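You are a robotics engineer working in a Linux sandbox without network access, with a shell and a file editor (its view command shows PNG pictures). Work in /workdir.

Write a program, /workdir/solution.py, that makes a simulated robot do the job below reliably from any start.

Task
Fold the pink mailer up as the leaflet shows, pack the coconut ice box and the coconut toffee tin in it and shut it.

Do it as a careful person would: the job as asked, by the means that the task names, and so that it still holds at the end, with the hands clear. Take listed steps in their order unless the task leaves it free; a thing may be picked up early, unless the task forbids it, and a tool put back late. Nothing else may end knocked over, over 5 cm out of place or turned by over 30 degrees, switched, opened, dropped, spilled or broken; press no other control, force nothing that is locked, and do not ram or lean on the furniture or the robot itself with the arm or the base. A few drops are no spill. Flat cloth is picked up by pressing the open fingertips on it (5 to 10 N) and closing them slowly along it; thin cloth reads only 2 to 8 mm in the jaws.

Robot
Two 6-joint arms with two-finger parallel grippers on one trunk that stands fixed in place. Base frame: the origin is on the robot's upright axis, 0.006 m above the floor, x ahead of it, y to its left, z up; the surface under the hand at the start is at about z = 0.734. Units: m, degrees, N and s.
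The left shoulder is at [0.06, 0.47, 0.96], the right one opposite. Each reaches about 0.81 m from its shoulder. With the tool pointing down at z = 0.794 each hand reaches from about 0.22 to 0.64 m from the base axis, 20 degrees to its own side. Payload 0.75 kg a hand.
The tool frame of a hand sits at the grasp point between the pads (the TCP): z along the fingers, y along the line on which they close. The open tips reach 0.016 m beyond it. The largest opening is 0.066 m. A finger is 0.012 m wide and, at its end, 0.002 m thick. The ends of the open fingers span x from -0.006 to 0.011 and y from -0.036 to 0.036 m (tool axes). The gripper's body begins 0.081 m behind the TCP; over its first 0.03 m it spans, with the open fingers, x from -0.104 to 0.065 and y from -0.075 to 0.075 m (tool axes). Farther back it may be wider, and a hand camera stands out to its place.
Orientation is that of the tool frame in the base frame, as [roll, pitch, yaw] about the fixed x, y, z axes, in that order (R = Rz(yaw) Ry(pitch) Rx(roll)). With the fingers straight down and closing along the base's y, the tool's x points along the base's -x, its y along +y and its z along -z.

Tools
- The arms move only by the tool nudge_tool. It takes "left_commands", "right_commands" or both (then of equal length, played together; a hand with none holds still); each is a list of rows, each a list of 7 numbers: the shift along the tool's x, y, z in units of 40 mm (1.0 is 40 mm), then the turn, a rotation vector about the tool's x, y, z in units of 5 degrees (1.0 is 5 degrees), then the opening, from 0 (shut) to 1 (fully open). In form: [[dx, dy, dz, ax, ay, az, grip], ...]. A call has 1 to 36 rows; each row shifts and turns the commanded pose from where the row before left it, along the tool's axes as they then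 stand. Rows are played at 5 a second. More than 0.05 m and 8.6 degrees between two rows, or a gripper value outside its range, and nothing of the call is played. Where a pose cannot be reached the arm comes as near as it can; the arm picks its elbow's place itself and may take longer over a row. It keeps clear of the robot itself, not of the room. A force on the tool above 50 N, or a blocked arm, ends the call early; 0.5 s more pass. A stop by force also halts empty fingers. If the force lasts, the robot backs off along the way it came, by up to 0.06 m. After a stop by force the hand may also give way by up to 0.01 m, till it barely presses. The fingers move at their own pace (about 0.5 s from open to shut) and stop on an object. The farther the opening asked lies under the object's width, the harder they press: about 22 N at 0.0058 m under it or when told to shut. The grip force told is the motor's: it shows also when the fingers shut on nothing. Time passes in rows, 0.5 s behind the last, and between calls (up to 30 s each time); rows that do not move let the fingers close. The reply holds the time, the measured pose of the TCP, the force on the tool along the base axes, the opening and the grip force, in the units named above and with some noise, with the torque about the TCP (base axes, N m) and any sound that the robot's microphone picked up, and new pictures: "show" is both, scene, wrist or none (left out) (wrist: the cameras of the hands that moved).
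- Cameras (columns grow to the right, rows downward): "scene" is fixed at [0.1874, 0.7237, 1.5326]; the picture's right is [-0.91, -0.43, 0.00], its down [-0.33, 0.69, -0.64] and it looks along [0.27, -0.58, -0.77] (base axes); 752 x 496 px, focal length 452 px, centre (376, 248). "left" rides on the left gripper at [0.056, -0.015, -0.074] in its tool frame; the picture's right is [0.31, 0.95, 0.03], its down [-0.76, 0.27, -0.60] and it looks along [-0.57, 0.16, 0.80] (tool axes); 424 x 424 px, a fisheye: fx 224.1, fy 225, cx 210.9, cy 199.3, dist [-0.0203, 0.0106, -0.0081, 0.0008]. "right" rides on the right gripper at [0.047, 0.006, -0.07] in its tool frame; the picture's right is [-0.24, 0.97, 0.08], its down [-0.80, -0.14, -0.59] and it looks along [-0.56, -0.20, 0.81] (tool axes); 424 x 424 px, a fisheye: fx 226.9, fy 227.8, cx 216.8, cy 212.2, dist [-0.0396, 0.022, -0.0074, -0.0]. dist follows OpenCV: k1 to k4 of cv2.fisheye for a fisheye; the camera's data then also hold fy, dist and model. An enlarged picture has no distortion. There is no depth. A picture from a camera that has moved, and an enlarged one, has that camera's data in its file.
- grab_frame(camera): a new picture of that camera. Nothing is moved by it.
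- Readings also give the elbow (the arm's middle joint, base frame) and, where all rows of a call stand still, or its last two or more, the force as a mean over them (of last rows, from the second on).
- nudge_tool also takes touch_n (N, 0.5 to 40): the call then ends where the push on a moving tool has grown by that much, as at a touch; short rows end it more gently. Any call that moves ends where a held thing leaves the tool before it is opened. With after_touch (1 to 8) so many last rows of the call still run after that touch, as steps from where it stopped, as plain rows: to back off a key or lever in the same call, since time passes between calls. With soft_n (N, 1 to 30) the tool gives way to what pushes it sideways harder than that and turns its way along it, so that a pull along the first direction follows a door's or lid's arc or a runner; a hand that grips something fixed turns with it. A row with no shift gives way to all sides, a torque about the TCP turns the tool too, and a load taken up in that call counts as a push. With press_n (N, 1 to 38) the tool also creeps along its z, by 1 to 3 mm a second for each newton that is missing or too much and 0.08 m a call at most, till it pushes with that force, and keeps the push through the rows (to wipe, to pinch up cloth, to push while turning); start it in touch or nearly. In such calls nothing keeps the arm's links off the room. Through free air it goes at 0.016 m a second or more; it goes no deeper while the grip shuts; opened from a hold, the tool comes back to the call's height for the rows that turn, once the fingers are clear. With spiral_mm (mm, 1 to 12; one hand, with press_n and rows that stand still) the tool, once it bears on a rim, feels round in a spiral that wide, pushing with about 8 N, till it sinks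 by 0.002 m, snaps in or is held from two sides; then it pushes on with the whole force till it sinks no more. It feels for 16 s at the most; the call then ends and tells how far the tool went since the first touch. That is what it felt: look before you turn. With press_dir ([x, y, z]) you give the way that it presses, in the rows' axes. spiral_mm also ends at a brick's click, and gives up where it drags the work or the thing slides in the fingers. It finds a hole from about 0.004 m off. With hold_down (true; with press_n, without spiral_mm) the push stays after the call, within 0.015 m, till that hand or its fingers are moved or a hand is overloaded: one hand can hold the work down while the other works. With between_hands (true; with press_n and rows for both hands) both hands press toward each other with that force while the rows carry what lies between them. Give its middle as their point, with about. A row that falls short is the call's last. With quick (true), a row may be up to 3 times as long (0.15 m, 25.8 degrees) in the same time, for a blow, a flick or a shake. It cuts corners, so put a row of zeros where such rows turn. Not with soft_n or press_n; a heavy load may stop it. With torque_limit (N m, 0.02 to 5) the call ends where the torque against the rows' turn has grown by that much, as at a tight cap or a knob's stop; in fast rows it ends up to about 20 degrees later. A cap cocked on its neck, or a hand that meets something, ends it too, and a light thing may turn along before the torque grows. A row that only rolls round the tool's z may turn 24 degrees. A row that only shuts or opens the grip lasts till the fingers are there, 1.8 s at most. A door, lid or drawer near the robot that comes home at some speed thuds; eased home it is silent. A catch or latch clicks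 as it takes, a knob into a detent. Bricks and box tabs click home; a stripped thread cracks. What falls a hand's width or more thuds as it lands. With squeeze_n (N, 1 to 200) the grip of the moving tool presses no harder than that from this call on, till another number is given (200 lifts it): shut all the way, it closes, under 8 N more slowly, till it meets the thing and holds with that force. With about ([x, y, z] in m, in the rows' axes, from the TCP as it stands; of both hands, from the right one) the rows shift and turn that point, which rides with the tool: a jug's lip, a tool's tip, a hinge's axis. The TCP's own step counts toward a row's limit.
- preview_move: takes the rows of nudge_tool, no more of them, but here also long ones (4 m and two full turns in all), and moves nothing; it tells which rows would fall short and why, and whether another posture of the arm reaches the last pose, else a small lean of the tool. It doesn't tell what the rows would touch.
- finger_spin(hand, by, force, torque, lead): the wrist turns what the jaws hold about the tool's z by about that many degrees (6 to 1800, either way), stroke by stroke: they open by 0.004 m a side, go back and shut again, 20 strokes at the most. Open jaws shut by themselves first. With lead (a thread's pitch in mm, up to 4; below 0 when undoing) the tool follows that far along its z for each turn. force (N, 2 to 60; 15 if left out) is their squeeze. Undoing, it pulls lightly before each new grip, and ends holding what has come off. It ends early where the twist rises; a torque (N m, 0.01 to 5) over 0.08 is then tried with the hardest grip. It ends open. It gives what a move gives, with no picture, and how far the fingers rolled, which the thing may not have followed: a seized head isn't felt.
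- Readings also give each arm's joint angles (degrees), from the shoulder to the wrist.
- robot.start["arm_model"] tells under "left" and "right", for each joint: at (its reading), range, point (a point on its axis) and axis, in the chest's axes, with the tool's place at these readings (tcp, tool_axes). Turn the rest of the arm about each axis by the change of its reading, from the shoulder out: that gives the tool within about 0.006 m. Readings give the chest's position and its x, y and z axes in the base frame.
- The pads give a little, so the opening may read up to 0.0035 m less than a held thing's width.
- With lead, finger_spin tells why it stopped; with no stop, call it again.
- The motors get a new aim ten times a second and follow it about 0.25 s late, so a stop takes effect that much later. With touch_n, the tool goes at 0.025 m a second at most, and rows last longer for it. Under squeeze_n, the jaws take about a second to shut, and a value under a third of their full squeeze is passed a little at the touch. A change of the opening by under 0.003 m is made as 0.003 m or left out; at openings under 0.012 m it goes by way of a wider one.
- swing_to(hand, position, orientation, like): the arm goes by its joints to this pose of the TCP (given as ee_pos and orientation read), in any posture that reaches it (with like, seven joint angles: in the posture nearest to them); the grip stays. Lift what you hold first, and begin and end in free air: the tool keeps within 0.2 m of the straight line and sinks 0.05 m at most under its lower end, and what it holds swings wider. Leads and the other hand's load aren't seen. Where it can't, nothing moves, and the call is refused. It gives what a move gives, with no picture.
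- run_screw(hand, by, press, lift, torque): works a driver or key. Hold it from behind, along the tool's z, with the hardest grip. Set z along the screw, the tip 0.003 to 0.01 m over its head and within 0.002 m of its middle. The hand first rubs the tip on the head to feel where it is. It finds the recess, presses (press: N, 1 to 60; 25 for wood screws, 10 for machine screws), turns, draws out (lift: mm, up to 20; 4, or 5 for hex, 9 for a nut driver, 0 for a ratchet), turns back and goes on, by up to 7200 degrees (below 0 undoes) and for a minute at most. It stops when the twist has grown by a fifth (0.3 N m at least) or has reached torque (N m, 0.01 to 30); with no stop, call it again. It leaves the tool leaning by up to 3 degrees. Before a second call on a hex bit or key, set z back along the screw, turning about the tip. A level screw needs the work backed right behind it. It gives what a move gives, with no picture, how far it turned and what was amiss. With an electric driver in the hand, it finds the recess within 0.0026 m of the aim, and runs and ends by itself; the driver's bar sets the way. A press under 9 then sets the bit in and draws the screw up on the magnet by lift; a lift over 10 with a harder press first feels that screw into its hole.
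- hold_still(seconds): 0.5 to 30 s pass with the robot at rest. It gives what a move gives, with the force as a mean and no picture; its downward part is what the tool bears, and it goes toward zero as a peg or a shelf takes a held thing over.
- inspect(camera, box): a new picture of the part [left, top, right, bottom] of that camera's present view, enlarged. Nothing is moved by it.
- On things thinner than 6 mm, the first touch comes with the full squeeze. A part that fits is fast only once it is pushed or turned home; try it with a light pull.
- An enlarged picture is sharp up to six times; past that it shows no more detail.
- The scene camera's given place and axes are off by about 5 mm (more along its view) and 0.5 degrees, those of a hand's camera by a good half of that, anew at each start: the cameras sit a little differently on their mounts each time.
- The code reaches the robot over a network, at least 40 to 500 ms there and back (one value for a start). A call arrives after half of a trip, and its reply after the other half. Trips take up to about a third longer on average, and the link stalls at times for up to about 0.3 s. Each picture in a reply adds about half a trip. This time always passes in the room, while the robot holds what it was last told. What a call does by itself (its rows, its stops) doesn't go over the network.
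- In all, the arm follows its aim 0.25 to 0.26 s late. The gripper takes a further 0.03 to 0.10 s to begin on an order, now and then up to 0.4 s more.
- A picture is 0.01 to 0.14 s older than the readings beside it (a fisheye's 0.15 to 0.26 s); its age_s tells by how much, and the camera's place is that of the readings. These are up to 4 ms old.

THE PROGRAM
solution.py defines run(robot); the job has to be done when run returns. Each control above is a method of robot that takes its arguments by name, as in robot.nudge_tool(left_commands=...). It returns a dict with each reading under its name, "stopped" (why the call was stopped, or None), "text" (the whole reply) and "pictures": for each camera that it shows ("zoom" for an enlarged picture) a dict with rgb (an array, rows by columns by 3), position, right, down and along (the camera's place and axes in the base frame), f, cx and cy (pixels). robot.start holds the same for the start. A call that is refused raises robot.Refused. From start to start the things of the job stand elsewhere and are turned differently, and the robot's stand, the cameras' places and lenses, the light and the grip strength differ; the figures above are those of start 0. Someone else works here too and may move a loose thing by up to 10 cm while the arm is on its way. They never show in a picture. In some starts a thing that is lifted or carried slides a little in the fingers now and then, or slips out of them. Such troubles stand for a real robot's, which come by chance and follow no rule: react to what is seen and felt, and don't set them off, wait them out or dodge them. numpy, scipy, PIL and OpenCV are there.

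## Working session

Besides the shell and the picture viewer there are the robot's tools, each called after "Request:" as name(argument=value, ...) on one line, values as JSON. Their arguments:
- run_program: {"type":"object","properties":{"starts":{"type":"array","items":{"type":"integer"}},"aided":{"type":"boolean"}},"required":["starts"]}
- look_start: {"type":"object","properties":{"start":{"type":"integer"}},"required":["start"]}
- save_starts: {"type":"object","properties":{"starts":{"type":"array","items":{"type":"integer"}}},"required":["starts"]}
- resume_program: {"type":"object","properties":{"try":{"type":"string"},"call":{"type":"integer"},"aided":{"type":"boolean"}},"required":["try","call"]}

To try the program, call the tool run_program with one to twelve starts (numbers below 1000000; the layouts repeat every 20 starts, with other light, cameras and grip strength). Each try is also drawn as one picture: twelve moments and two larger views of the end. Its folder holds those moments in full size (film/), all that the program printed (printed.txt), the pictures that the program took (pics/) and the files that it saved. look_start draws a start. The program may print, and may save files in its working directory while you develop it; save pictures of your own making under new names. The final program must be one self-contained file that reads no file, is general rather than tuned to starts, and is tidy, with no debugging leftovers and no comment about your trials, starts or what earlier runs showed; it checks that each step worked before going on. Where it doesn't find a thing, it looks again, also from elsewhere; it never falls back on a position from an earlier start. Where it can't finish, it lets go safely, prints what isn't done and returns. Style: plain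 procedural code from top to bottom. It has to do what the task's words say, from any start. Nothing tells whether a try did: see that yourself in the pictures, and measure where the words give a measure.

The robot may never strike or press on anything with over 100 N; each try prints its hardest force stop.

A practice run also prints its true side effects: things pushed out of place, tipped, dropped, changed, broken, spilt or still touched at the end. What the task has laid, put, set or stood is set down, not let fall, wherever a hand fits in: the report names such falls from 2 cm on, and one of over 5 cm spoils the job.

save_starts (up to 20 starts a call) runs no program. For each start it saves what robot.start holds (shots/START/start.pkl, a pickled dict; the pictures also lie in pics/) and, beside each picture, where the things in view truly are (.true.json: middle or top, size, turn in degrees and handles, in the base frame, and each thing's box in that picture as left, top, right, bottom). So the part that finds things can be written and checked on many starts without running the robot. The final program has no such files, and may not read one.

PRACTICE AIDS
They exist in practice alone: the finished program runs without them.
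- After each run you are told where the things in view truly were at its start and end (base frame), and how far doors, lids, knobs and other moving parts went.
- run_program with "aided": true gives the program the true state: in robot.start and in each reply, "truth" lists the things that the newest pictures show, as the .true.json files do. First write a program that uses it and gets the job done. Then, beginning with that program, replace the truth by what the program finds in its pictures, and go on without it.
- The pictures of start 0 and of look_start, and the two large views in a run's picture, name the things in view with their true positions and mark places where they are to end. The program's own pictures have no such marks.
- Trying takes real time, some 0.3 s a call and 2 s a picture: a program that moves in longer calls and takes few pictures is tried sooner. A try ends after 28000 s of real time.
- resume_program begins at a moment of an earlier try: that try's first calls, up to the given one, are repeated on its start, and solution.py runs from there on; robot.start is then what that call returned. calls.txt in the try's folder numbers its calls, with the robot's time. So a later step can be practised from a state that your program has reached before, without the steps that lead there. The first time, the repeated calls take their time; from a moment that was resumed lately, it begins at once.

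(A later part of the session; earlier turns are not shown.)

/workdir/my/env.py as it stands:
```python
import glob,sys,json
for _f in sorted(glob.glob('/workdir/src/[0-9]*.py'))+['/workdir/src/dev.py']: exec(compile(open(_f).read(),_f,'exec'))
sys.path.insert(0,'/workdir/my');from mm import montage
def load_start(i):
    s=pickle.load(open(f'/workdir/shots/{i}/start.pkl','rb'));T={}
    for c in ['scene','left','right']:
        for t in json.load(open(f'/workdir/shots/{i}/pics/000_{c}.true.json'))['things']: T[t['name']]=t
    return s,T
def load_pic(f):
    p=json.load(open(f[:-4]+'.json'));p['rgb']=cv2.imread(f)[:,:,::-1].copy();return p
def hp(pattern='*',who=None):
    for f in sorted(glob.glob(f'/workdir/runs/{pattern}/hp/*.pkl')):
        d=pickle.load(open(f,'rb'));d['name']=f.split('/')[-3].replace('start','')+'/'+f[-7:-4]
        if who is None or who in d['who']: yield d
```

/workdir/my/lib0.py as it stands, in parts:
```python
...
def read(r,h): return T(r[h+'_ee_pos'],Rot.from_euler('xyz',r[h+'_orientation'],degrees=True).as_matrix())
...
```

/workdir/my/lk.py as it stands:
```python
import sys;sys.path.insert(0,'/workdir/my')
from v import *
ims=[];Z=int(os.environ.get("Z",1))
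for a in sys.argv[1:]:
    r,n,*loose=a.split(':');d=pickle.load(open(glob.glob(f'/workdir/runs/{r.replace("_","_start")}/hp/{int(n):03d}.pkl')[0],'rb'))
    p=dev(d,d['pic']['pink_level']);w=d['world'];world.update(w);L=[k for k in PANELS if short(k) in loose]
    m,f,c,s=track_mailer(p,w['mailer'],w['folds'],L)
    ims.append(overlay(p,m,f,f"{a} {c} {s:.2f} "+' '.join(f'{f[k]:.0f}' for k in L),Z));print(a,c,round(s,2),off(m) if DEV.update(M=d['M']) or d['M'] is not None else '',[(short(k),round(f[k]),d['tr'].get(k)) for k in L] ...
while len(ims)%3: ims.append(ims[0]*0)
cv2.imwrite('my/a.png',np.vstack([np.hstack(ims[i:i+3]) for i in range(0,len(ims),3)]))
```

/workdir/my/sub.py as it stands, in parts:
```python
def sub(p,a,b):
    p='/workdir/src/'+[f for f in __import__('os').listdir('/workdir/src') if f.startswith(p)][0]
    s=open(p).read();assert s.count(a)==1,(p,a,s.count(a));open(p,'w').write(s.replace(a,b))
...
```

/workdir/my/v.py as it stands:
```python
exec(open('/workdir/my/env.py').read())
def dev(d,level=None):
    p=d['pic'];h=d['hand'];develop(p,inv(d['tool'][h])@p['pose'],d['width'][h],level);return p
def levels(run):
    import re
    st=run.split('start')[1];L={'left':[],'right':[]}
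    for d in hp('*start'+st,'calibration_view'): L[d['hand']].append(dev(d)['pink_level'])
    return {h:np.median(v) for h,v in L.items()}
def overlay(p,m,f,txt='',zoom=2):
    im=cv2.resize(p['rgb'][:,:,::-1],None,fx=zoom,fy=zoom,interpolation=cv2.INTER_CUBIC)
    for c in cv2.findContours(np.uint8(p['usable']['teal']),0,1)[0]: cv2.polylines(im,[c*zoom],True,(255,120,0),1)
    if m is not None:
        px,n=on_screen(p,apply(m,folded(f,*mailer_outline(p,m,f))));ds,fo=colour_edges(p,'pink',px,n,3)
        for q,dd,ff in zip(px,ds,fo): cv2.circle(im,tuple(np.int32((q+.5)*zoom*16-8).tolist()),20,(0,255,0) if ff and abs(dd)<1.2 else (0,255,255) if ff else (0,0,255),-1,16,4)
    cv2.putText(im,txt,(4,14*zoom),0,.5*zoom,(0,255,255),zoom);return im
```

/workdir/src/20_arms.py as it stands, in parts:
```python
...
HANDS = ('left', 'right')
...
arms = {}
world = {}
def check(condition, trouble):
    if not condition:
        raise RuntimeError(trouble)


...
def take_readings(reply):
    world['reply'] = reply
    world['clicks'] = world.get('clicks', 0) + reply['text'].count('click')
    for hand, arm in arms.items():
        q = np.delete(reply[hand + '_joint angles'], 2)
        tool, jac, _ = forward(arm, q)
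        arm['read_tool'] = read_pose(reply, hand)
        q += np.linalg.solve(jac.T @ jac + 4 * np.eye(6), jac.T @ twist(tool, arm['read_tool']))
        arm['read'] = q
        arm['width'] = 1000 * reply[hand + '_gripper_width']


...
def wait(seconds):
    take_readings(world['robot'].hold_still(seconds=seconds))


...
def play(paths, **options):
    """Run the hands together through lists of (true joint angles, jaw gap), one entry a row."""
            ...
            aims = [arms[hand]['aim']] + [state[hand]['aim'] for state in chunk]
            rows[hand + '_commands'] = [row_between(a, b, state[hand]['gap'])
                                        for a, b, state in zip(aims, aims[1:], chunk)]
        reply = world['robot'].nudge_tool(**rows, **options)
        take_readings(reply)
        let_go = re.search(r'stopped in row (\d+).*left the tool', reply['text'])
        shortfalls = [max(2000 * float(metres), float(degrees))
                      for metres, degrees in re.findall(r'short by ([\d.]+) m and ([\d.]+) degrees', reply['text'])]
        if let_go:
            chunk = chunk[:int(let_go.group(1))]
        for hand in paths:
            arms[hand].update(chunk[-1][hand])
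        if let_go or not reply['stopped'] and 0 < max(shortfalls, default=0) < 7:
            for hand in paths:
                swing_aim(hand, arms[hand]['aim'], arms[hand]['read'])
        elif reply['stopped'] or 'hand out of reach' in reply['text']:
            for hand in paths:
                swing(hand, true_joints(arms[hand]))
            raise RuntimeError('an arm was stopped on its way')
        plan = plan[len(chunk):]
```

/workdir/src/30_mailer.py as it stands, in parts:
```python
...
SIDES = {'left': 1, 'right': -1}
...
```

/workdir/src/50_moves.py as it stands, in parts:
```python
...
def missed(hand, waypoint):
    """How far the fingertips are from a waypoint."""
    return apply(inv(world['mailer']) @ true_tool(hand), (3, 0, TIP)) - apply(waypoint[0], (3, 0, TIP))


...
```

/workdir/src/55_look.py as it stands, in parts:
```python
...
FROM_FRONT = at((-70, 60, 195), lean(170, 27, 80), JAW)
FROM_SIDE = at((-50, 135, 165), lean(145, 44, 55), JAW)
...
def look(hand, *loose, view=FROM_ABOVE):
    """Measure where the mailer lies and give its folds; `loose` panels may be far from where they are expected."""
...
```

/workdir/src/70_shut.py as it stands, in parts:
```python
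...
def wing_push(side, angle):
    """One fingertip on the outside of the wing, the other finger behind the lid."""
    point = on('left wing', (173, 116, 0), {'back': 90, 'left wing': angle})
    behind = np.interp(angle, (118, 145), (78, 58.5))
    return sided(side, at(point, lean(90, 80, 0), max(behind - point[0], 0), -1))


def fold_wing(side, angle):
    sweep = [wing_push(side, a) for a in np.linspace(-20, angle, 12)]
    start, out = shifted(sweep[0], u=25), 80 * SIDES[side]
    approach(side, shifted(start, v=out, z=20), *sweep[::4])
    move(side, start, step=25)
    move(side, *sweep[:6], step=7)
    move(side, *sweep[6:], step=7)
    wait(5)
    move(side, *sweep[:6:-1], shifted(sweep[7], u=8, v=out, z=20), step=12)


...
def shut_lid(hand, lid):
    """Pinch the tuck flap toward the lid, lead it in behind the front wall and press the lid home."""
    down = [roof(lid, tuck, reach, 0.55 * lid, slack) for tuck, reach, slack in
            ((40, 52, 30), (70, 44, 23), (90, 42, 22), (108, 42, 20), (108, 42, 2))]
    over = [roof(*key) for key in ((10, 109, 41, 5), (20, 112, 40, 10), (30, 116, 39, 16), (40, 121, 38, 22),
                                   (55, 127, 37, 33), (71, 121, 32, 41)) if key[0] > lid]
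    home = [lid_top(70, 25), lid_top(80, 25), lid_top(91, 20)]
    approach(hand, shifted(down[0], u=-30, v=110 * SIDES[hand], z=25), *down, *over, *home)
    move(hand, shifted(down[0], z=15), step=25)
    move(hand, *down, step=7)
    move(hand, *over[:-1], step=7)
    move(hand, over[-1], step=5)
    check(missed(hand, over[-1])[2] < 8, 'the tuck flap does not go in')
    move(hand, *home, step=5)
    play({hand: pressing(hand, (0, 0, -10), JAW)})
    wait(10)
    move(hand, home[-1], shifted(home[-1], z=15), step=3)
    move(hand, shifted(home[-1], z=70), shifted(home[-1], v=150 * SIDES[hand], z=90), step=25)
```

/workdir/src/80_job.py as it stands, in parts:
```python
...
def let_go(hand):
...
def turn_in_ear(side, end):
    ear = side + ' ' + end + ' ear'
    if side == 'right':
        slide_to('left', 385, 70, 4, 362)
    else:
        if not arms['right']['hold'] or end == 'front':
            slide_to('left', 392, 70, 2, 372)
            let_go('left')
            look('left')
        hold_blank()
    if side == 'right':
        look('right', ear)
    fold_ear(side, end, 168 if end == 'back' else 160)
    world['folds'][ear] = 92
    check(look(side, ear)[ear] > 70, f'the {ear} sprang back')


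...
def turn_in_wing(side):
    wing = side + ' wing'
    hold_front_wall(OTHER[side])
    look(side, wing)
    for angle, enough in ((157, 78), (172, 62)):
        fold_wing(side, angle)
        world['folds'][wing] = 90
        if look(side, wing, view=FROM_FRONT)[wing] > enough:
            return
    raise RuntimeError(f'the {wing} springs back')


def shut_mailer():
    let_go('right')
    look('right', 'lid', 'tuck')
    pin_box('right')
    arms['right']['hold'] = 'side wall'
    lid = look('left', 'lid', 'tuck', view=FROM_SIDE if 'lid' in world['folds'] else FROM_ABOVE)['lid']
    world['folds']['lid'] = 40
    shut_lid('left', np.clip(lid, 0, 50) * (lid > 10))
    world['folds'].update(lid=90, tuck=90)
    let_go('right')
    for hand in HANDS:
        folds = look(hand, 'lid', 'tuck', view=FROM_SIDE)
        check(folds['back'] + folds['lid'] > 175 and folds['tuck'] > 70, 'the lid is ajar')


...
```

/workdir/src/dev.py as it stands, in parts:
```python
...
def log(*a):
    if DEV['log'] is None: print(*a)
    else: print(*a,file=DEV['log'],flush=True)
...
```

View /workdir/my/b.png

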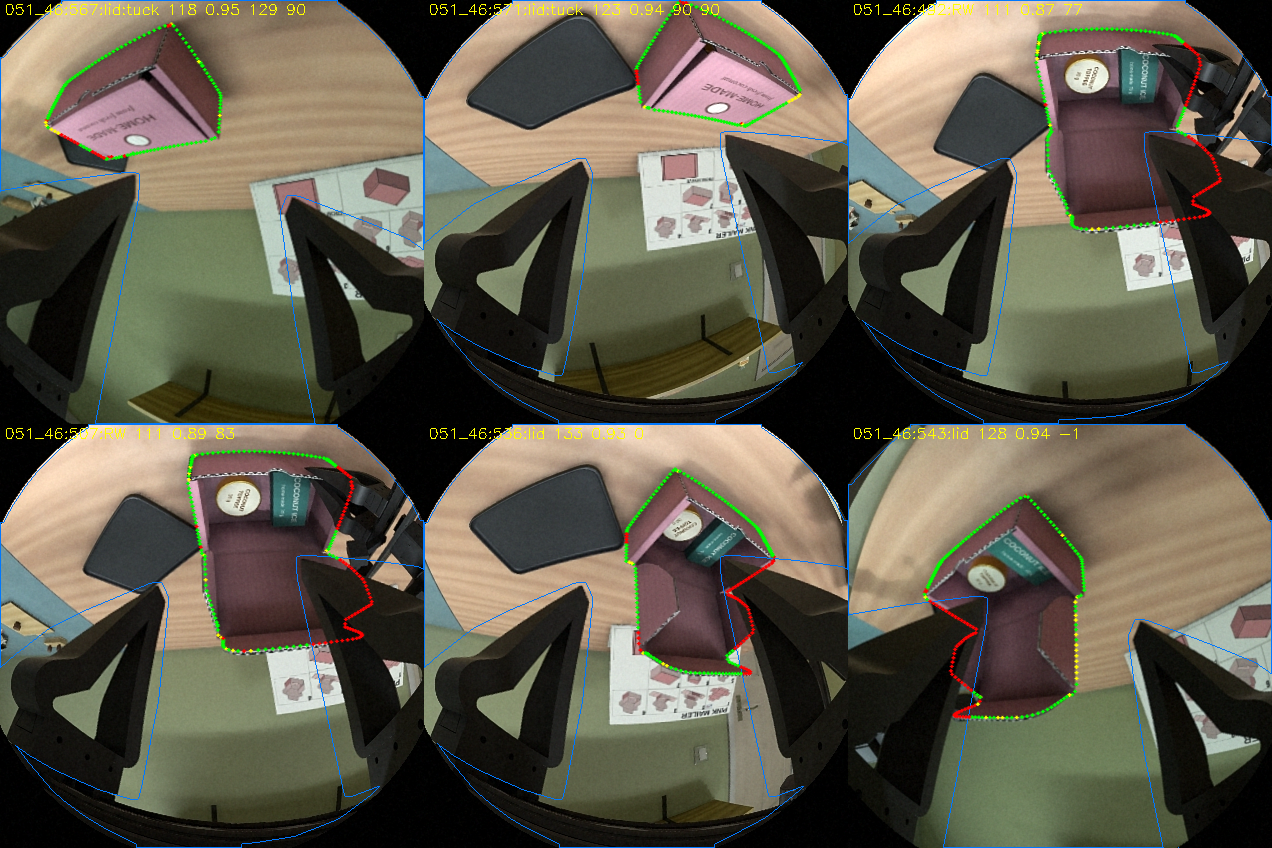

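View /workdir/my/a.png

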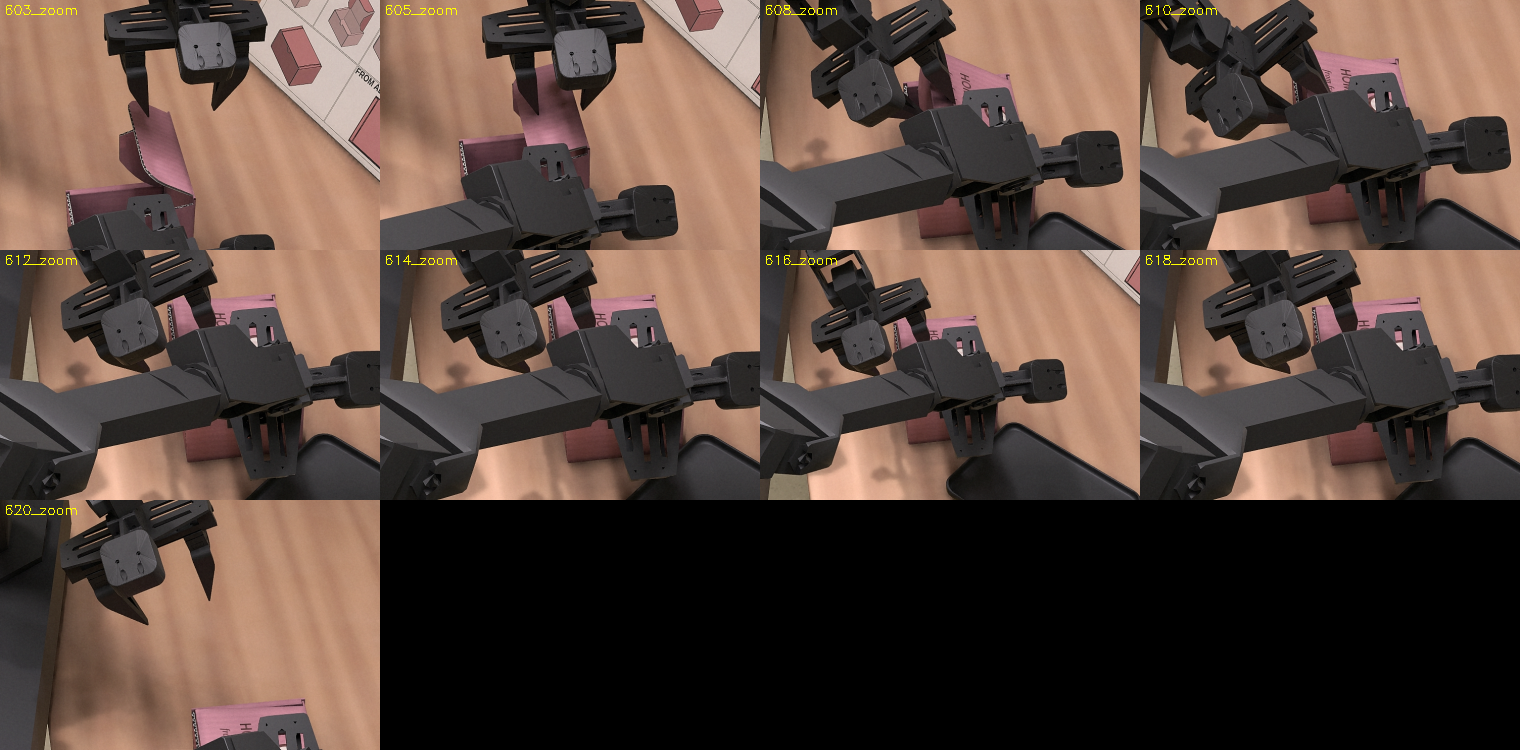

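```bash
cd /workdir; cat > my/t7.py <<'E'
exec(open('/workdir/my/env.py').read())
for run in sorted(glob.glob('/workdir/runs/04[5-8]*')+glob.glob('/workdir/runs/05*')):
    out=[]
    L={int(m.group(1)):m.group(2) for m in re.finditer(r'LOOK (\d+) .*?(.W=\d+)',open(run+'/log.txt').read())}
    for d in hp(run.split('/')[-1]):
        if not({'turn_in_wing','shut_mailer'}&set(d['who'])): continue
        s=''.join(f" {k[0].upper()}{d['things'][k]['now']:.0f}" for k in ('right lid wing','left lid wing') if k in d['fresh'] and d['things'][k]['now']>30)
        n=int(d['name'][-3:]);lk=L.get(n,'');lk=lk if lk and int(lk[3:])>30 else ''
        if s or lk: out.append(('s' if 'shut_mailer' in d['who'] else '')+d['hand'][0]+':'+s+(f'({lk})' if lk else ''))
    print(run[-11:],' | '.join(out))
E
python3 my/t7.py; cat my/clear.py
```

```text
045_start21 r:(RW=92) | r: R82 | l: R95 | l: R97 L95(LW=91) | sr: R95 L95 | sl: R94 L95 | sl: R94 L95(LW=90) | sr: R94 L95(RW=90)
045_start22 
045_start26 r:(RW=91) | r: R94 | l: R96 | l: R99(LW=97) | sr: R94 L97 | sl: R94 L97 | sl: R94 L96(LW=90) | sr: R94 L96(RW=90)
045_start34 r:(RW=61) | l: R94 | r:(RW=60) | r:(RW=95) | r: R94 | l: R95 | l: R96(LW=94) | sr: R94 L91 | sl: R94 L91 | sl: R94 L91(LW=75) | sr: R94 L91 | sl: R94 L91 | sl: R94 L91(LW=90) | sr: R94 L91(RW=90)
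046_start20 r:(RW=100) | r:(RW=100) | r: R95 | l: R98 | l: R98 | l: R100(LW=100) | l: R100(LW=100) | sr: R95 L92 | sl: R95 L92 | sl: R95 L92 | sr: R95 L92
046_start22 
046_start24 r:(RW=100) | r: R88 | l: R94 | l: R97(LW=76) | r: R94 L77 | l: R95 L77(LW=98) | l: R96(LW=77) | r: R94 L78 | l: R95 L78(LW=98) | l: R96(LW=77) | sr: R94 L79 | sl: R94 L79 | sl: R94 L89 | sr: R94 L89 | sl: R94 L89 | sl: R94 L89 | sr: R94 L89
046_start31 r:(RW=101) | r:(RW=100) | r: R94 | l: R94 | l: R94(LW=101) | sr: R94 L96 | sl: R94 L96 | sl: R94 L96 | sr: R94 L96
047_start25 r:(RW=88) | r: R95 | l: R95 | l: R95(LW=100) | sr: R96 L96 | sl: R95 L96 | sl: R95 L96 | sr: R95 L96 | sl: R95 L96 | sl: R95 L96 | sr: R95 L96
047_start27 r:(RW=100) | r: R96 | l: R96 | l: R96(LW=89) | sr: R96 L97 | sl: R96 L97 | sl: R96 L97 | sr: R96 L97
047_start28 r:(RW=82) | r: R82 | l: R91 | l: R91 | l: R94(LW=100) | l: R94(LW=100) | sr: R94 L95 | sl: R94 L95 | sl: R94 L95(LW=90) | sl: R94 L95 | sl: R94 L95(LW=90) | sr: R94 L95
047_start29 r:(RW=90) | r: R96 | l: R96 | l: R96(LW=90) | sr: R96 L95 | sl: R96 L95 | sl: R96 L95 | sr: R96 L95
047_start30 r:(RW=86) | r: R97 | l: R97 | l: R97(LW=90) | sr: R97 L97 | sl: R97 L97 | sl: R97 L97 | sr: R97 L97
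047_start32 r:(RW=87) | r:(RW=100) | r: R95 | l: R95 | l: R96(LW=90) | l: R96(LW=90) | sr: R96 L94 | sl: R96 L94 | sl: R95 L94 | sr: R95 L94
048_start33 r:(RW=89) | r: R89 | l: R90 | l: R92(LW=91) | sr: R89 L91 | sl: R89 L91 | sl: R89 L91 | sr: R89 L91
048_start35 r:(RW=82) | r: R81 | l: R93 | l: R95(LW=80) | sr: R89 L80 | sl: R89 L80 | sl: R89 L89 | sr: R89 L89
048_start36 r:(RW=88) | r: R89 | l: R95 | l: R98(LW=89) | sr: R90 L91 | sl: R89 L91 | sr: R90 L90 | sl: R89 L90 | sl: R89 L90 | sr: R89 L90 | sl: R89 L90 | sl: R89 L90(LW=90) | sl: R89 L90 | sr: R89 L90
048_start37 r:(RW=100) | r: R90 | l: R92 | l: R94(LW=100) | l: R94(LW=84) | sr: R90 L86 | sl: R90 L86 | sl: R90 L89 | sr: R90 L89
048_start38 r:(RW=83) | r: R83 | l: R95 | l: R95 | l: R97(LW=90) | l: R97(LW=100) | sr: R83 L92 | sl: R83 L92 | sl: R83 L92(LW=90) | sl: R89 L92 | sr: R89 L92
048_start39 r:(RW=100) | r:(RW=100) | r: R90 | l: R92 | l: R93(LW=90) | sr: R90 L90 | sl: R90 L90 | sl: R90 L90 | sr: R90 L90
050_start36 sr: R90 L91 | sl: R89 L91 | sl: R89 L91 | sr: R89 L91
051_start40 r:(RW=87) | r: R88 | l: R97 | l: R99(LW=100) | sr: R90 L91 | sl: R90 L91 | sl: R90 L91 | sr: R90 L91
051_start41 r:(RW=88) | r: R88 | l: R94 | l: R96(LW=88) | sr: R88 L88 | sl: R88 L88 | sl: R89 L89 | sr: R89 L89
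051_start42 r:(RW=75) | r:(RW=81) | r: R82 | l: R98 | l: R102(LW=88) | sr: R102 L89 | sl: R102 L89 | sl: R101 L89 | sr: R101 L89
051_start43 r:(RW=100) | r: R92 | l: R94 | l: R95(LW=100) | sr: R92 L93 | sl: R92 L93 | sl: R92 L93 | sr: R92 L93
051_start44 r:(RW=81) | r: R81 | l: R92 | l: R95(LW=100) | l: R95(LW=100) | sr: R90 L92 | sl: R90 L92 | sl: R90 L92 | sr: R90 | sl: R90 | sl: R90 L92 | sr: R90 | sl: R90 | sl: R90 L92 | sr: R90 | sl: R90 | sl: R90 L92(LW=90) | sl: R90 L92
051_start46 r:(RW=77) | r:(RW=83) | r: R83 | l: R96 | l: R100(LW=100) | sr: R100 L91 | sl: R100 L91 | sl: R102 L91 | sr: R102 L91
from scipy.spatial import ConvexHull
import itertools
def hand_parts(hand,gap):
    def box(x,y,s): return [(a,b,16-c) for a in x for b in y for c in s]
    P={}
    for f in (1,-1):
        g=gap/2
        P['f%+d'%f]=[(3+k*w,f*(g+t),16-s) for s,w,T in ((0,3,2),(8,7,6),(45,19,22),(66,21,30),(97,21,42)) for k in (1,-1) for t in (0,T)]
    P['body']=box((-22,22),(-75,75),(97,122))+box((-40,30),(-30,30),(97,127))
    P['motor']=box((-27,27),(-27,27),(127,240))
    P['cam']=box((-110,-62),(-22,22),(112,150))+box((-40,),(-15,15),(125,150))
    y=-15 if hand=='left' else 6
    P['eye']=box((35,66),(y-12,y+12),(80,105))
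    return {k:np.array(v,float) for k,v in P.items()}
_H={}
def hulls(hand,gap):
    k=(hand,round(gap))
    if k not in _H: _H[k]={n:ConvexHull(p).equations for n,p in hand_parts(*k).items()}
    return _H[k]
def _grid():
    G={}
    for n,(_,_,_,o) in PANELS.items():
        o=np.array(o);pts=[a+(b-a)*t for a,b in zip(o,np.roll(o,-1,0)) for t in np.linspace(0,1,int(norm(b-a)/3)+2)]
        pts+=[(u,v) for u in np.arange(o[:,0].min(),o[:,0].max(),4) for v in np.arange(o[:,1].min(),o[:,1].max(),4) if cv2.pointPolygonTest(np.float32(o),(u,v),False)>0]
        G[n]=np.c_[np.array(pts),np.full(len(pts),1.5)]
    return G
GRID=_grid()
def clearance(hand,wp,folds,below=10):
    """list of (part,panel,mm) closer than below"""
    T=inv(wp[0]);PP=panel_poses(folds);out=[]
    for n,g in GRID.items():
        p=apply(T@PP[n],g)
        for k,e in hulls(hand,wp[1]).items():
            d=(p@e[:,:3].T+e[:,3]).max(1).min()-1.5
            if d<below: out.append(f'{k}/{short(n)}:{d:.0f}')
    for k,p in hand_parts(hand,wp[1]).items():
        d=apply(wp[0],p)[:,2].min()
        if d<below: out.append(f'{k}/table:{d:.0f}')
    return ' '.join(out)
def between(wl,wr):
    best=(1e9,)
    for k,p in hand_parts('left',wl[1]).items():
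        p=np.array([a+(b-a)*t for a,b in itertools.combinations(p,2) for t in (0,.25,.5,.75,1)]);p=apply(inv(wr[0])@wl[0],p)
        for j,e in hulls('right',wr[1]).items(): best=min(best,(round((p@e[:,:3].T+e[:,3]).max(1).min()),k,j))
    return best
def draw(img,pic,cam,tool,hand,gap,col=(0,255,0)):
    for k,p in hand_parts(hand,gap).items():
        px=project(pic,apply(inv(cam)@tool,p));cv2.polylines(img,[cv2.convexHull(np.int32(px))],True,col,1)
def view(items,folds,az=200,el=25,size=330,scale=.75,centre=(0,0,90)):
    img=np.full((size,size,3),255,np.uint8);d=np.array([cos(az)*cos(el),sin(az)*cos(el),sin(el)]);r=np.array([-sin(az),cos(az),0]);u=np.cross(d,r)
    pr=lambda p:np.int32(np.c_[(p-centre)@r,-(p-centre)@u]*scale+size/2)
    L=[]
    for n,P in panel_poses(folds).items():
        p=apply(P,np.c_[PANELS[n][3],np.full(len(PANELS[n][3]),1.5)]);s=.6+.4*abs(P[:3,2]@d);L.append(((p@d).mean(),pr(p),(170*s,160*s,250*s)))
    for h,wp in items:
        for k,p in hand_parts(h,wp[1]).items():
            p=apply(wp[0],p);L.append(((p@d).mean(),cv2.convexHull(pr(p))[:,0],(120,170,120) if h=='left' else (190,150,110)))
    for _,px,c in sorted(L,key=lambda x:x[0]):
        o=img.copy();cv2.fillPoly(o,[px],c);img=cv2.addWeighted(o,.75,img,.25,0);cv2.polylines(img,[px],True,(0,0,0),1)
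    return img
BOX={k:90 for k in PANELS if k not in('floor','lid','tuck','left wing','right wing')}
def minclear(hand,wp,folds,skip=()):
    c=[(int(x.split(':')[1]),x) for x in clearance(hand,wp,folds,40).split() if not any(s in x for s in skip)]
    return min(c) if c else (40,'')
def state(run,n):
    a,w,*_=pickle.load(open(glob.glob(f'/workdir/runs/{run}*')[0]+f'/st/{n}.pkl','rb'));arms.update(a);world.update(w)
```

```bash
cd /workdir; K=1 ./T 41 196 262 051 | grep -v withdraw; echo; K=1 ./T 42 190 296 051 | egrep "fold_ear|LOOK.*BE|T[0-9].*BE|TROUB"; echo; K=1 ./T 43 260 310 051 | egrep "fold_ear|LOOK.*BE|T[0-9].*BE|TROUB";  Z=1 python3 my/lk.py 051_41:218:LBE 051_42:211:LBE 051_42:253:LBE 051_43:278:RBE
```

```text
196 go_and_open l [-60 135 180] e[0 -1 -1] F[1 1 1] w66.0
  T198  LFE=95
LOOK 198 [396.2 71. 2.] moved [1.4 -0.8 -0.2] off [0.9 -0.3 0.2] 213 0.99 back=86 LFE=92
STEP 6 at 198 fold the left back ear in
LOOK 201 [396. 71. 2.] moved [-0.2 0. 0.] off [0.7 -0.3 0.2] 216 0.99 back=86
205 fold_ear l [108 111 29] e[-1 0 1] F[-3 2 2] w0.0
206 fold_ear l [45 44 31] e[5 0 6] F[-3 3 6] w0.0
  T208 @376,19,12 back=83 LBE=8
209 fold_ear l [29 139 89] e[0 0 1] F[3 -1 -4] w0.0
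213 go_and_open l [-60 135 180] e[0 0 -2] F[-1 0 1] w66.0
  T215 @373,17,14
LOOK 215 [367.6 16.5 13.6] moved [-28.4 -54.5 11.6] off [-0.5 -0.9 -0.2] 166 0.94 back=83 LBE=5
LOOK 218 [368. 16.4 13.6] moved [0.5 -0.1 0.] off [-0. -1. -0.2] 230 0.98 back=83 LBE=5
TROUBLE 218 RuntimeError('the left back ear sprang back') ['turn_in_ear', 'check']
STEP 6 at 229 fold the left back ear in
  T232 @378,19,17 LBE=4
LOOK 232 [372.8 18.3 16.2] moved [4.8 1.9 2.6] off [-0.2 -1.1 -0.6] 230 0.92 back=82
234 grip_front_wall l [-56 56 75] e[0 0 0] F[-1 3 2] w49.8
235 grip_front_wall l [-56 38 45] e[1 -3 1] F[-1 3 4] w2.2
236 carry l [-13 95 45] e[-1 -1 2] F[1 -2 -3] w2.2
237 release_front_wall l [-56 143 123] e[0 -1 0] F[3 -1 -2] w66.0
  T240 @397,74,3 front=89
LOOK 240 [392.3 73.3 2.2] moved [0.3 3.3 0.2] off [0.1 -1. -0.6] 216 0.92 back=81
242 pin_blank r [0 -140 19] e[1 2 1] F[-3 -2 2] w55.3
243 pin_blank r [0 -140 3] e[0 2 4] F[-4 -4 5] w55.3
244 pin_blank r [-6 -142 -5] e[6 5 11] F[6 1 15] w55.0
LOOK 247 [393.4 74.2 2.1] moved [1.1 0.8 -0.1] off [1.1 -1.1 -0.7] 206 0.91 back=81
251 fold_ear l [108 111 29] e[0 0 0] F[-3 2 2] w0.0
252 fold_ear l [45 44 31] e[-2 1 -2] F[-4 2 3] w0.0
  T254  back=70 LBE=159
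255 fold_ear l [29 139 89] e[0 0 2] F[3 -1 -3] w0.0
259 go_and_open l [-60 135 180] e[-1 0 -2] F[0 0 0] w65.8
  T261  LBE=93
LOOK 261 [392.8 74.2 2.1] moved [-0.5 0. 0.] off [0.6 -1.1 -0.7] 236 0.99 back=70 LBE=93
STEP 7 at 261 fold the right front ear in

201 fold_ear l [108 111 29] e[1 0 1] F[-3 1 2] w0.0
202 fold_ear l [45 44 31] e[0 1 0] F[-5 3 3] w0.0
  T204  back=66 LBE=158
205 fold_ear l [29 139 89] e[0 1 -1] F[4 -1 -3] w0.0
  T211  LBE=93
LOOK 211 [396.8 71.1 1.7] moved [-0.1 0.3 -0.] off [-0.1 1.4 0.] 216 0.96 back=66 LBE=68
TROUBLE 211 RuntimeError('the left back ear sprang back') ['turn_in_ear', 'check']
243 fold_ear l [108 111 29] e[-1 0 0] F[-2 2 4] w0.0
244 fold_ear l [45 44 31] e[0 0 0] F[-4 2 3] w0.0
  T246  LBE=159
247 fold_ear l [29 139 89] e[0 0 -1] F[4 -2 -4] w0.0
  T253  LBE=95
LOOK 253 [401.6 71.7 2.4] moved [0.5 0.7 -0.1] off [0.7 1. -0.3] 220 0.98 back=66 LBE=68
TROUBLE 253 RuntimeError('the left back ear sprang back') ['turn_in_ear', 'check']
286 fold_ear l [108 111 29] e[0 1 0] F[-4 1 2] w0.0
287 fold_ear l [45 44 31] e[0 0 1] F[-3 2 2] w0.0
  T289  LBE=158
290 fold_ear l [29 139 89] e[-1 1 0] F[3 -1 -4] w0.0
  T296  LBE=95
LOOK 296 [395.3 72.7 1.7] moved [0.8 0.3 -0.1] off [0.3 1. -0.1] 207 0.97 back=68 LBE=94

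LOOK 264 [379.6 160.5 5.5] moved [0.2 -0. 0.1] off [-0.2 1.3 0.9] 198 0.92 back=66 RBE=-10
268 fold_ear r [108 -111 29] e[-1 0 1] F[-5 -4 3] w0.0
269 fold_ear r [45 -44 31] e[-1 0 0] F[-4 -4 3] w0.0
  T271  RBE=153
272 fold_ear r [29 -139 89] e[0 -1 1] F[4 4 -4] w0.0
  T278  RBE=90
LOOK 278 [379.4 160.7 5.7] moved [-0.2 0.2 0.1] off [0.5 1.5 -0.] 207 0.92 back=65 RBE=68
TROUBLE 278 RuntimeError('the right back ear sprang back') ['turn_in_ear', 'check']
LOOK 299 [381.6 160.3 6.3] moved [1.3 0.1 0.9] off [-0.3 1.2 0.6] 199 0.93 back=66 RBE=91
303 fold_ear r [108 -111 29] e[-1 0 0] F[-5 -4 3] w0.0
304 fold_ear r [45 -44 31] e[-2 0 1] F[-5 -4 3] w0.0
  T306  RBE=152
307 fold_ear r [29 -139 89] e[1 0 1] F[4 5 -2] w0.0
051_41:218:LBE 230 0.98 [-0.  -1.  -0.2] [('LBE', 5, 7.5)]
051_42:211:LBE 216 0.96 [-0.1  1.4  0. ] [('LBE', 68, 92.9)]
051_42:253:LBE 220 0.98 [ 0.7  1.  -0.3] [('LBE', 68, 95.3)]
051_43:278:RBE 207 0.92 [ 0.5  1.5 -0. ] [('RBE', 68, 89.9)]
```

View /workdir/my/a.png

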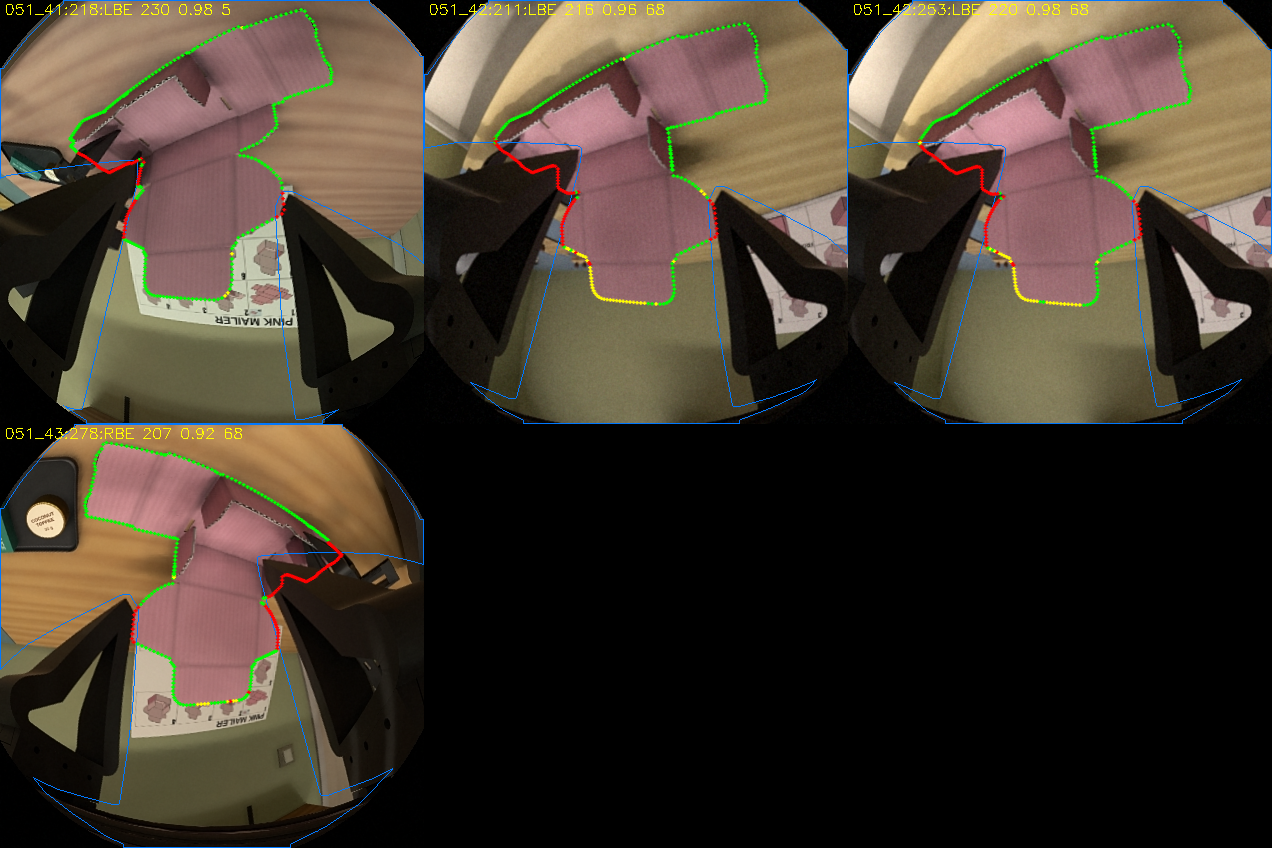

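```bash
cd /workdir; python3 - <<'E'
import glob,re,numpy as np
for run in sorted(glob.glob('runs/04[3-8]*')+glob.glob('runs/05*')):
    L=open(run+'/log.txt').read().split('\n');out=[];o2=[]
    M=[re.match(r'(\d+) \d+s (\w+) (\w) \[(.*?)\] err \[(.*?)\] F \[(.*?)\]',l) for l in L]
    S=[(m.group(2),np.array(m.group(4).split(),float),np.array(m.group(5).split(),float),m.group(6)) for m in M if m]
    for i,s in enumerate(S):
        if s[0]=='shut_lid' and abs(s[1][2]-53.6)<1 and abs(s[1][0]+57)<1 and abs(s[1][1])<.3:
            out.append(f"home {s[2][2]:.1f} pressed {S[i+1][1][2]+S[i+1][2][2]-s[1][2]:.1f}")
    for i,l in enumerate(L):
        if 'left the tool' in l:
            h='l' if 'left hand' in l else 'r'
            cur=next((m for m in M[i:] if m),None);nx=next((m for m in M[i:] if m and m.group(3)!=h),None)
            o2.append(f"{cur.group(2)}->{nx and nx.group(2)} [{nx and ' '.join(nx.group(5).split())}]")
    print(run[-11:],out,o2)
E
```

```text
043_start23 ['home 2.3 pressed -2.2'] ['fold_ear->unpin_blank [9.1 7.4 26.8]', 'roll_side->release_front_wall [1.1 1.8 1.1]']
043_start26 [] ['roll_side->withdraw [2. -1.5 -3.2]', 'roll_side->withdraw [1.7 0.8 7.9]']
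044_start26 [] ['roll_side->withdraw [2.8 0.2 5.6]']
045_start21 ['home 1.8 pressed -2.7'] ['fold_ear->withdraw [10.4 0.3 18.]']
045_start22 [] []
045_start26 ['home 3.5 pressed -1.5'] ['roll_side->release_front_wall [-0.2 1.7 1.4]', 'roll_side->release_front_wall [-0.2 1.7 1.4]', 'roll_side->release_front_wall [-0.2 1.7 1.4]']
045_start34 ['home 3.7 pressed 2.9', 'home 1.9 pressed -3.6'] ['roll_side->release_front_wall [-2.5 1.6 4.2]', 'roll_side->carry [2.1 0.8 6.]', 'fold_wing->withdraw [3.3 1.9 3.3]']
046_start20 ['home 2.3 pressed -1.5'] ['roll_side->carry [3.7 1.2 6.7]']
046_start22 [] ['roll_side->release_front_wall [1.1 -1.6 -0.3]']
046_start24 ['home 2.1 pressed -1.7', 'home 1.0 pressed -2.3'] ['fold_ear->unpin_blank [10.3 7.4 25.5]', 'roll_side->release_front_wall [1.2 -0.8 2.1]', 'roll_side->carry [1.8 0.6 7.4]']
046_start31 ['home 2.1 pressed -2.5'] ['roll_side->release_front_wall [1.4 -0.8 2.]', 'roll_side->carry [1.3 0.8 5.4]']
047_start25 ['home 14.0 pressed 13.9', 'home 0.1 pressed -2.4'] []
047_start27 ['home 1.6 pressed -2.8'] ['roll_side->release_front_wall [0.8 0.9 4.1]']
047_start28 ['home 1.9 pressed -2.6'] ['roll_side->carry [2.4 0.7 6.1]']
047_start29 ['home 2.6 pressed -2.8'] ['roll_side->carry [0.9 0.7 5.5]']
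047_start30 ['home 4.2 pressed -2.3'] ['roll_side->carry [1.4 -0.8 5.1]']
047_start32 ['home 2.1 pressed -3.0'] ['roll_side->release_front_wall [1.9 0.3 4.2]', 'roll_side->release_front_wall [1.9 0.3 4.2]']
048_start33 ['home 0.8 pressed -3.1'] ['roll_side->carry [1.9 -0.1 5.9]']
048_start35 ['home 2.4 pressed -1.1'] ['roll_side->carry [2. 1. 6.3]']
048_start36 ['home 4.3 pressed 3.9', 'home 1.8 pressed -2.6'] ['roll_side->release_front_wall [1.1 0.6 4.4]', 'shut_lid->unpin_box [6.9 3.8 21.4]']
048_start37 ['home 2.8 pressed -2.6'] ['roll_side->carry [3. 0.2 6.5]']
048_start38 ['home 2.3 pressed -1.4'] ['fold_ear->unpin_blank [12. 4.3 19.7]']
048_start39 ['home 1.3 pressed -3.0'] ['shut_lid->unpin_box [6.5 2.8 22.]']
050_start36 ['home 1.5 pressed -2.2'] ['shut_lid->unpin_box [7.8 4.5 22.8]']
051_start40 ['home 3.2 pressed -1.5'] ['roll_side->carry [2.1 0.4 5.4]', 'shut_lid->unpin_box [8. 3.6 23.1]']
051_start41 ['home 1.4 pressed -2.3'] ['fold_ear->withdraw [11.8 2.7 20.5]', 'roll_side->release_front_wall [1.4 -0. 3.3]']
051_start42 ['home 3.0 pressed -1.0'] ['grip_sweet->grip_front_wall [-0.3 0.8 0.1]', 'shut_lid->unpin_box [7.8 4.3 24.]']
051_start43 ['home 1.1 pressed -2.6'] ['carry->pin_blank [-0.4 -0.5 0.9]']
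051_start44 ['home 2.3 pressed -2.7', 'home 0.4 pressed -2.9', 'home 1.4 pressed -3.3', 'home -0.1 pressed -3.1'] ['roll_side->release_front_wall [4. 2.1 1.5]', 'roll_side->release_front_wall [4. 2.1 1.5]', 'roll_side->carry [0.5 0.3 5.9]']
051_start46 ['home 14.6 pressed 14.7'] ['shut_lid->unpin_box [6.2 2.8 24.3]']
```

```bash
cd /workdir; cp -r src old/src_051; cat my/sub.py; python3 - <<'E'
exec(open('/workdir/my/sub.py').read())
sub('20',"""        if let_go:
            chunk = chunk[:int(let_go.group(1))]
""","""        if let_go:
            chunk = chunk[:int(let_go.group(1))]
        for hand, arm in arms.items():
            if reply['stopped'] and hand not in paths:      # a stop also relaxes the arm that holds still
                arm['aim'] = arm['read_tool']
                if let_go and arm['hold']:
                    play({hand: [(arm['q'], arm['gap'])]})
""")
sub('20',"world['clicks'] = world.get('clicks', 0) + reply['text'].count('click')","world['clicks'] += reply['text'].count('click')")
sub('70',"""def fold_wing(side, angle):
    sweep = [wing_push(side, a) for a in np.linspace(-20, angle, 12)]""","""def fold_wing(side):
    \"\"\"Fold a wing just so far that it springs back square; leaning inward, it would land on a sweet.\"\"\"
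    sweep = [wing_push(side, angle) for angle in np.linspace(-20, 157, 12)]""")
sub('70',"""    wait(10)
""","""    wait(10)
    short = missed(hand, home[-1])[2]
""")
sub('70',"""v=150 * SIDES[hand], z=90), step=25)
""","""v=150 * SIDES[hand], z=90), step=25)
    check(short < 1.5, 'the lid does not go home')
""")
sub('80',"""    for angle, enough in ((157, 78), (172, 62)):
        fold_wing(side, angle)
        world['folds'][wing] = 90
        if look(side, wing, view=FROM_FRONT)[wing] > enough:
            return
    raise RuntimeError(f'the {wing} springs back')
""","""    fold_wing(side)
    world['folds'][wing] = 90
    check(look(side, wing, view=FROM_FRONT)[wing] > 68, f'the {wing} sprang back')
""")
sub('80',"""    for hand in HANDS:
        folds = look(hand, 'lid', 'tuck', view=FROM_SIDE)
        check(folds['back'] + folds['lid'] > 175 and folds['tuck'] > 70, 'the lid is ajar')
""","""    check(any(look(hand, 'lid', 'tuck', view=FROM_SIDE)['lid'] > 83 for hand in ('right', 'left')),
          'the lid sprang open')
""")
sub('80',"check(look(side, ear)[ear] > 70,","check(look(side, ear)[ear] > 58,")
E
grep -h "LOOK" runs/04[5-8]*/log.txt runs/05*/log.txt | grep "lid=" | grep -v "lid=-\?[0-9] \|lid=-\?[0-9]$" | grep -v "lid=90" | cut -c1-150; ls runs/051_start44; cat runs/051_start44/calls.txt | tail -3; nproc
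```

```text
def sub(p,a,b):
    p='/workdir/src/'+[f for f in __import__('os').listdir('/workdir/src') if f.startswith(p)][0]
    s=open(p).read();assert s.count(a)==1,(p,a,s.count(a));open(p,'w').write(s.replace(a,b))
def between(p,a,b,new):
    p='/workdir/src/'+[f for f in __import__('os').listdir('/workdir/src') if f.startswith(p)][0]
    s=open(p).read();i=s.index(a);j=s.index(b,i) if b else len(s);open(p,'w').write(s[:i]+new+s[j:])
LOOK 583 [397.9  82.4   5.1] moved [ 0.  -1.3 -0.3] off [ 1.2 -1.9 -0.7] 112 0.95 back=90 LW=90 tuck=90 lid=91
LOOK 620 [399.2 105.8   5. ] moved [-0.1  0.   0.3] off [ 1.9 -0.7  0.1] 106 0.99 tuck=90 lid=91 LW=90 back=90
LOOK 624 [398.9 107.5   5.1] moved [-0.3  1.7  0. ] off [1.6 1.  0.1] 107 0.94 tuck=90 lid=89 RW=90 back=90
LOOK 574 [400.5  85.9   5.7] moved [ 1.4 -1.6 -1.1] off [-1.7  0.2  0.2] 111 0.9 tuck=90 LW=75 lid=93 back=90
LOOK 596 [400.7  86.3   5.5] moved [-0.2 -0.   0.1] off [-1.5  0.6  0.1] 112 0.97 tuck=65 lid=56 back=90
LOOK 619 [401.1  85.9   5.4] moved [ 0.5 -0.4 -0.1] off [-1.1  0.2  0.9] 114 0.97 tuck=90 LW=90 lid=91 back=91
LOOK 633 [398.5  80.9   5.4] moved [ 0.9 -1.6 -0.1] off [ 0.9 -2.5 -0.5] 102 0.81 back=90 lid=91 tuck=90
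LOOK 637 [399.2  84.8   5.3] moved [ 0.7  3.9 -0.1] off [ 1.5  1.4 -0.6] 125 0.91 back=90 lid=86 tuck=90
LOOK 622 [397.9  79.7   2.9] moved [ 0.3 -0.3 -0.2] off [ 2.  -0.6  0.8] 118 0.94 tuck=90 back=90 lid=82
LOOK 644 [398.1  79.7   2.8] moved [ 0.7 -2.3 -0.2] off [ 2.2 -0.6  0.7] 128 0.96 tuck=90 back=90 lid=86
LOOK 667 [397.8  79.6   2.9] moved [-0.3 -0.1  0. ] off [ 2.  -0.7  0.7] 117 0.96 tuck=90 back=90 lid=88
LOOK 671 [397.5  81.8   3. ] moved [-0.4  2.2  0.1] off [1.6 1.6 0.8] 131 0.98 tuck=90 back=90 lid=88
LOOK 564 [396.2  80.6   1.8] moved [ 3.6 -1.8 -2.8] off [ 0.7 -0.4  0.1] 102 0.85 lid=91 back=90 tuck=90
LOOK 568 [396.6  83.6   1.8] moved [0.4 3.  0. ] off [1.1 2.6 0.1] 132 0.96 lid=86 back=90 tuck=90
LOOK 543 [395.5  78.5   3.8] moved [ 1.  -2.4 -0.6] off [ 2.5 -1.5  0.2] 103 0.79 tuck=89 back=89 lid=80
LOOK 565 [395.5  78.5   3.7] moved [ 2.3 -2.2 -0.3] off [ 2.5 -1.5  0.2] 104 0.79 tuck=90 back=90 lid=80
LOOK 594 [393.3  80.6   4. ] moved [-2.   2.6  0.3] off [0.3 1.6 0.5] 147 0.94 tuck=85 back=90 lid=86
LOOK 535 [397.2  83.6   5.6] moved [ 0.9 -0.8 -0.2] off [ 2.1 -1.  -0. ] 120 0.97 lid=85 tuck=90 back=90
LOOK 554 [396.9  84.2   1.5] moved [-0.6  1.5 -0.2] off [1.2 0.8 0. ] 132 0.98 tuck=90 back=90 lid=95
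LOOK 526 [401.4  79.9   2.6] moved [ 4.7 -2.5 -1.8] off [0.3 1.  0.3] 109 0.91 back=93 lid=26 tuck=40
LOOK 534 [401.7  77.8   1.8] moved [ 0.3 -2.1 -0.8] off [ 0.6 -1.1 -0.5] 116 0.86 back=104 lid=10 tuck=37
LOOK 557 [391.9  77.9   6.2] moved [-9.8  0.1  4.4] off [-0.2 -1.  -0.2] 141 0.92 back=89 lid=54 tuck=57
LOOK 572 [391.6  80.    5.9] moved [-0.3  2.1 -0.3] off [-0.5  1.1 -0.5] 106 0.92 back=90 lid=57 tuck=76
LOOK 579 [392.3  76.6   6. ] moved [ 0.7 -3.4  0.1] off [ 0.2 -2.3 -0.3] 101 0.55 back=69 lid=79 tuck=32
LOOK 582 [392.2  78.    6.1] moved [ 0.7 -2.   0.2] off [ 1.1 -0.8 -0.2] 121 0.88 back=90 LI=95 tuck=62 LBE=92 LW=90 LO=89 LT=84 front=89 LFE=83 lid=5
LOOK 596 [396.8  81.8   4.7] moved [ 0.8 -0.6 -0.6] off [ 2.4 -1.2 -0. ] 118 0.98 back=90 tuck=90 lid=127
LOOK 548 [396.3  81.    4.1] moved [ 0.1 -0.3 -0.2] off [ 2.5  0.1 -0. ] 98 0.8 lid=81 tuck=90 back=91
LOOK 593 [396.1  81.2   4.1] moved [-0.6  0.3  0.2] off [2.3 0.2 0. ] 97 0.8 lid=81 tuck=90 back=91
LOOK 615 [396.6  80.7   3.9] moved [ 1.3 -1.4 -0.2] off [ 2.9 -0.2 -0.2] 101 0.77 lid=83 tuck=90 back=90
LOOK 638 [396.3  81.3   4.1] moved [-0.3  0.6  0.2] off [2.6 0.3 0. ] 97 0.78 lid=81 tuck=90 back=91
LOOK 660 [396.3  81.1   4. ] moved [ 1.  -1.2  0. ] off [ 2.5  0.1 -0. ] 96 0.73 lid=82 tuck=90 back=90
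LOOK 686 [395.8  81.3   4. ] moved [-0.1  0.1 -0. ] off [ 2.1  0.4 -0.1] 96 0.79 lid=81 tuck=90 back=91
LOOK 567 [401.  105.5   4.5] moved [ 4.  -2.1 -1.3] off [ 2.4 -2.6 -0.4] 118 0.95 lid=129 back=88 tuck=90
calls.txt
film
film.png
hp
log.txt
pics
printed.txt
solution.py
st
699 1472.7 s swing_to
700 1473.9 s swing_to
701 1475.0 s swing_to
2
```

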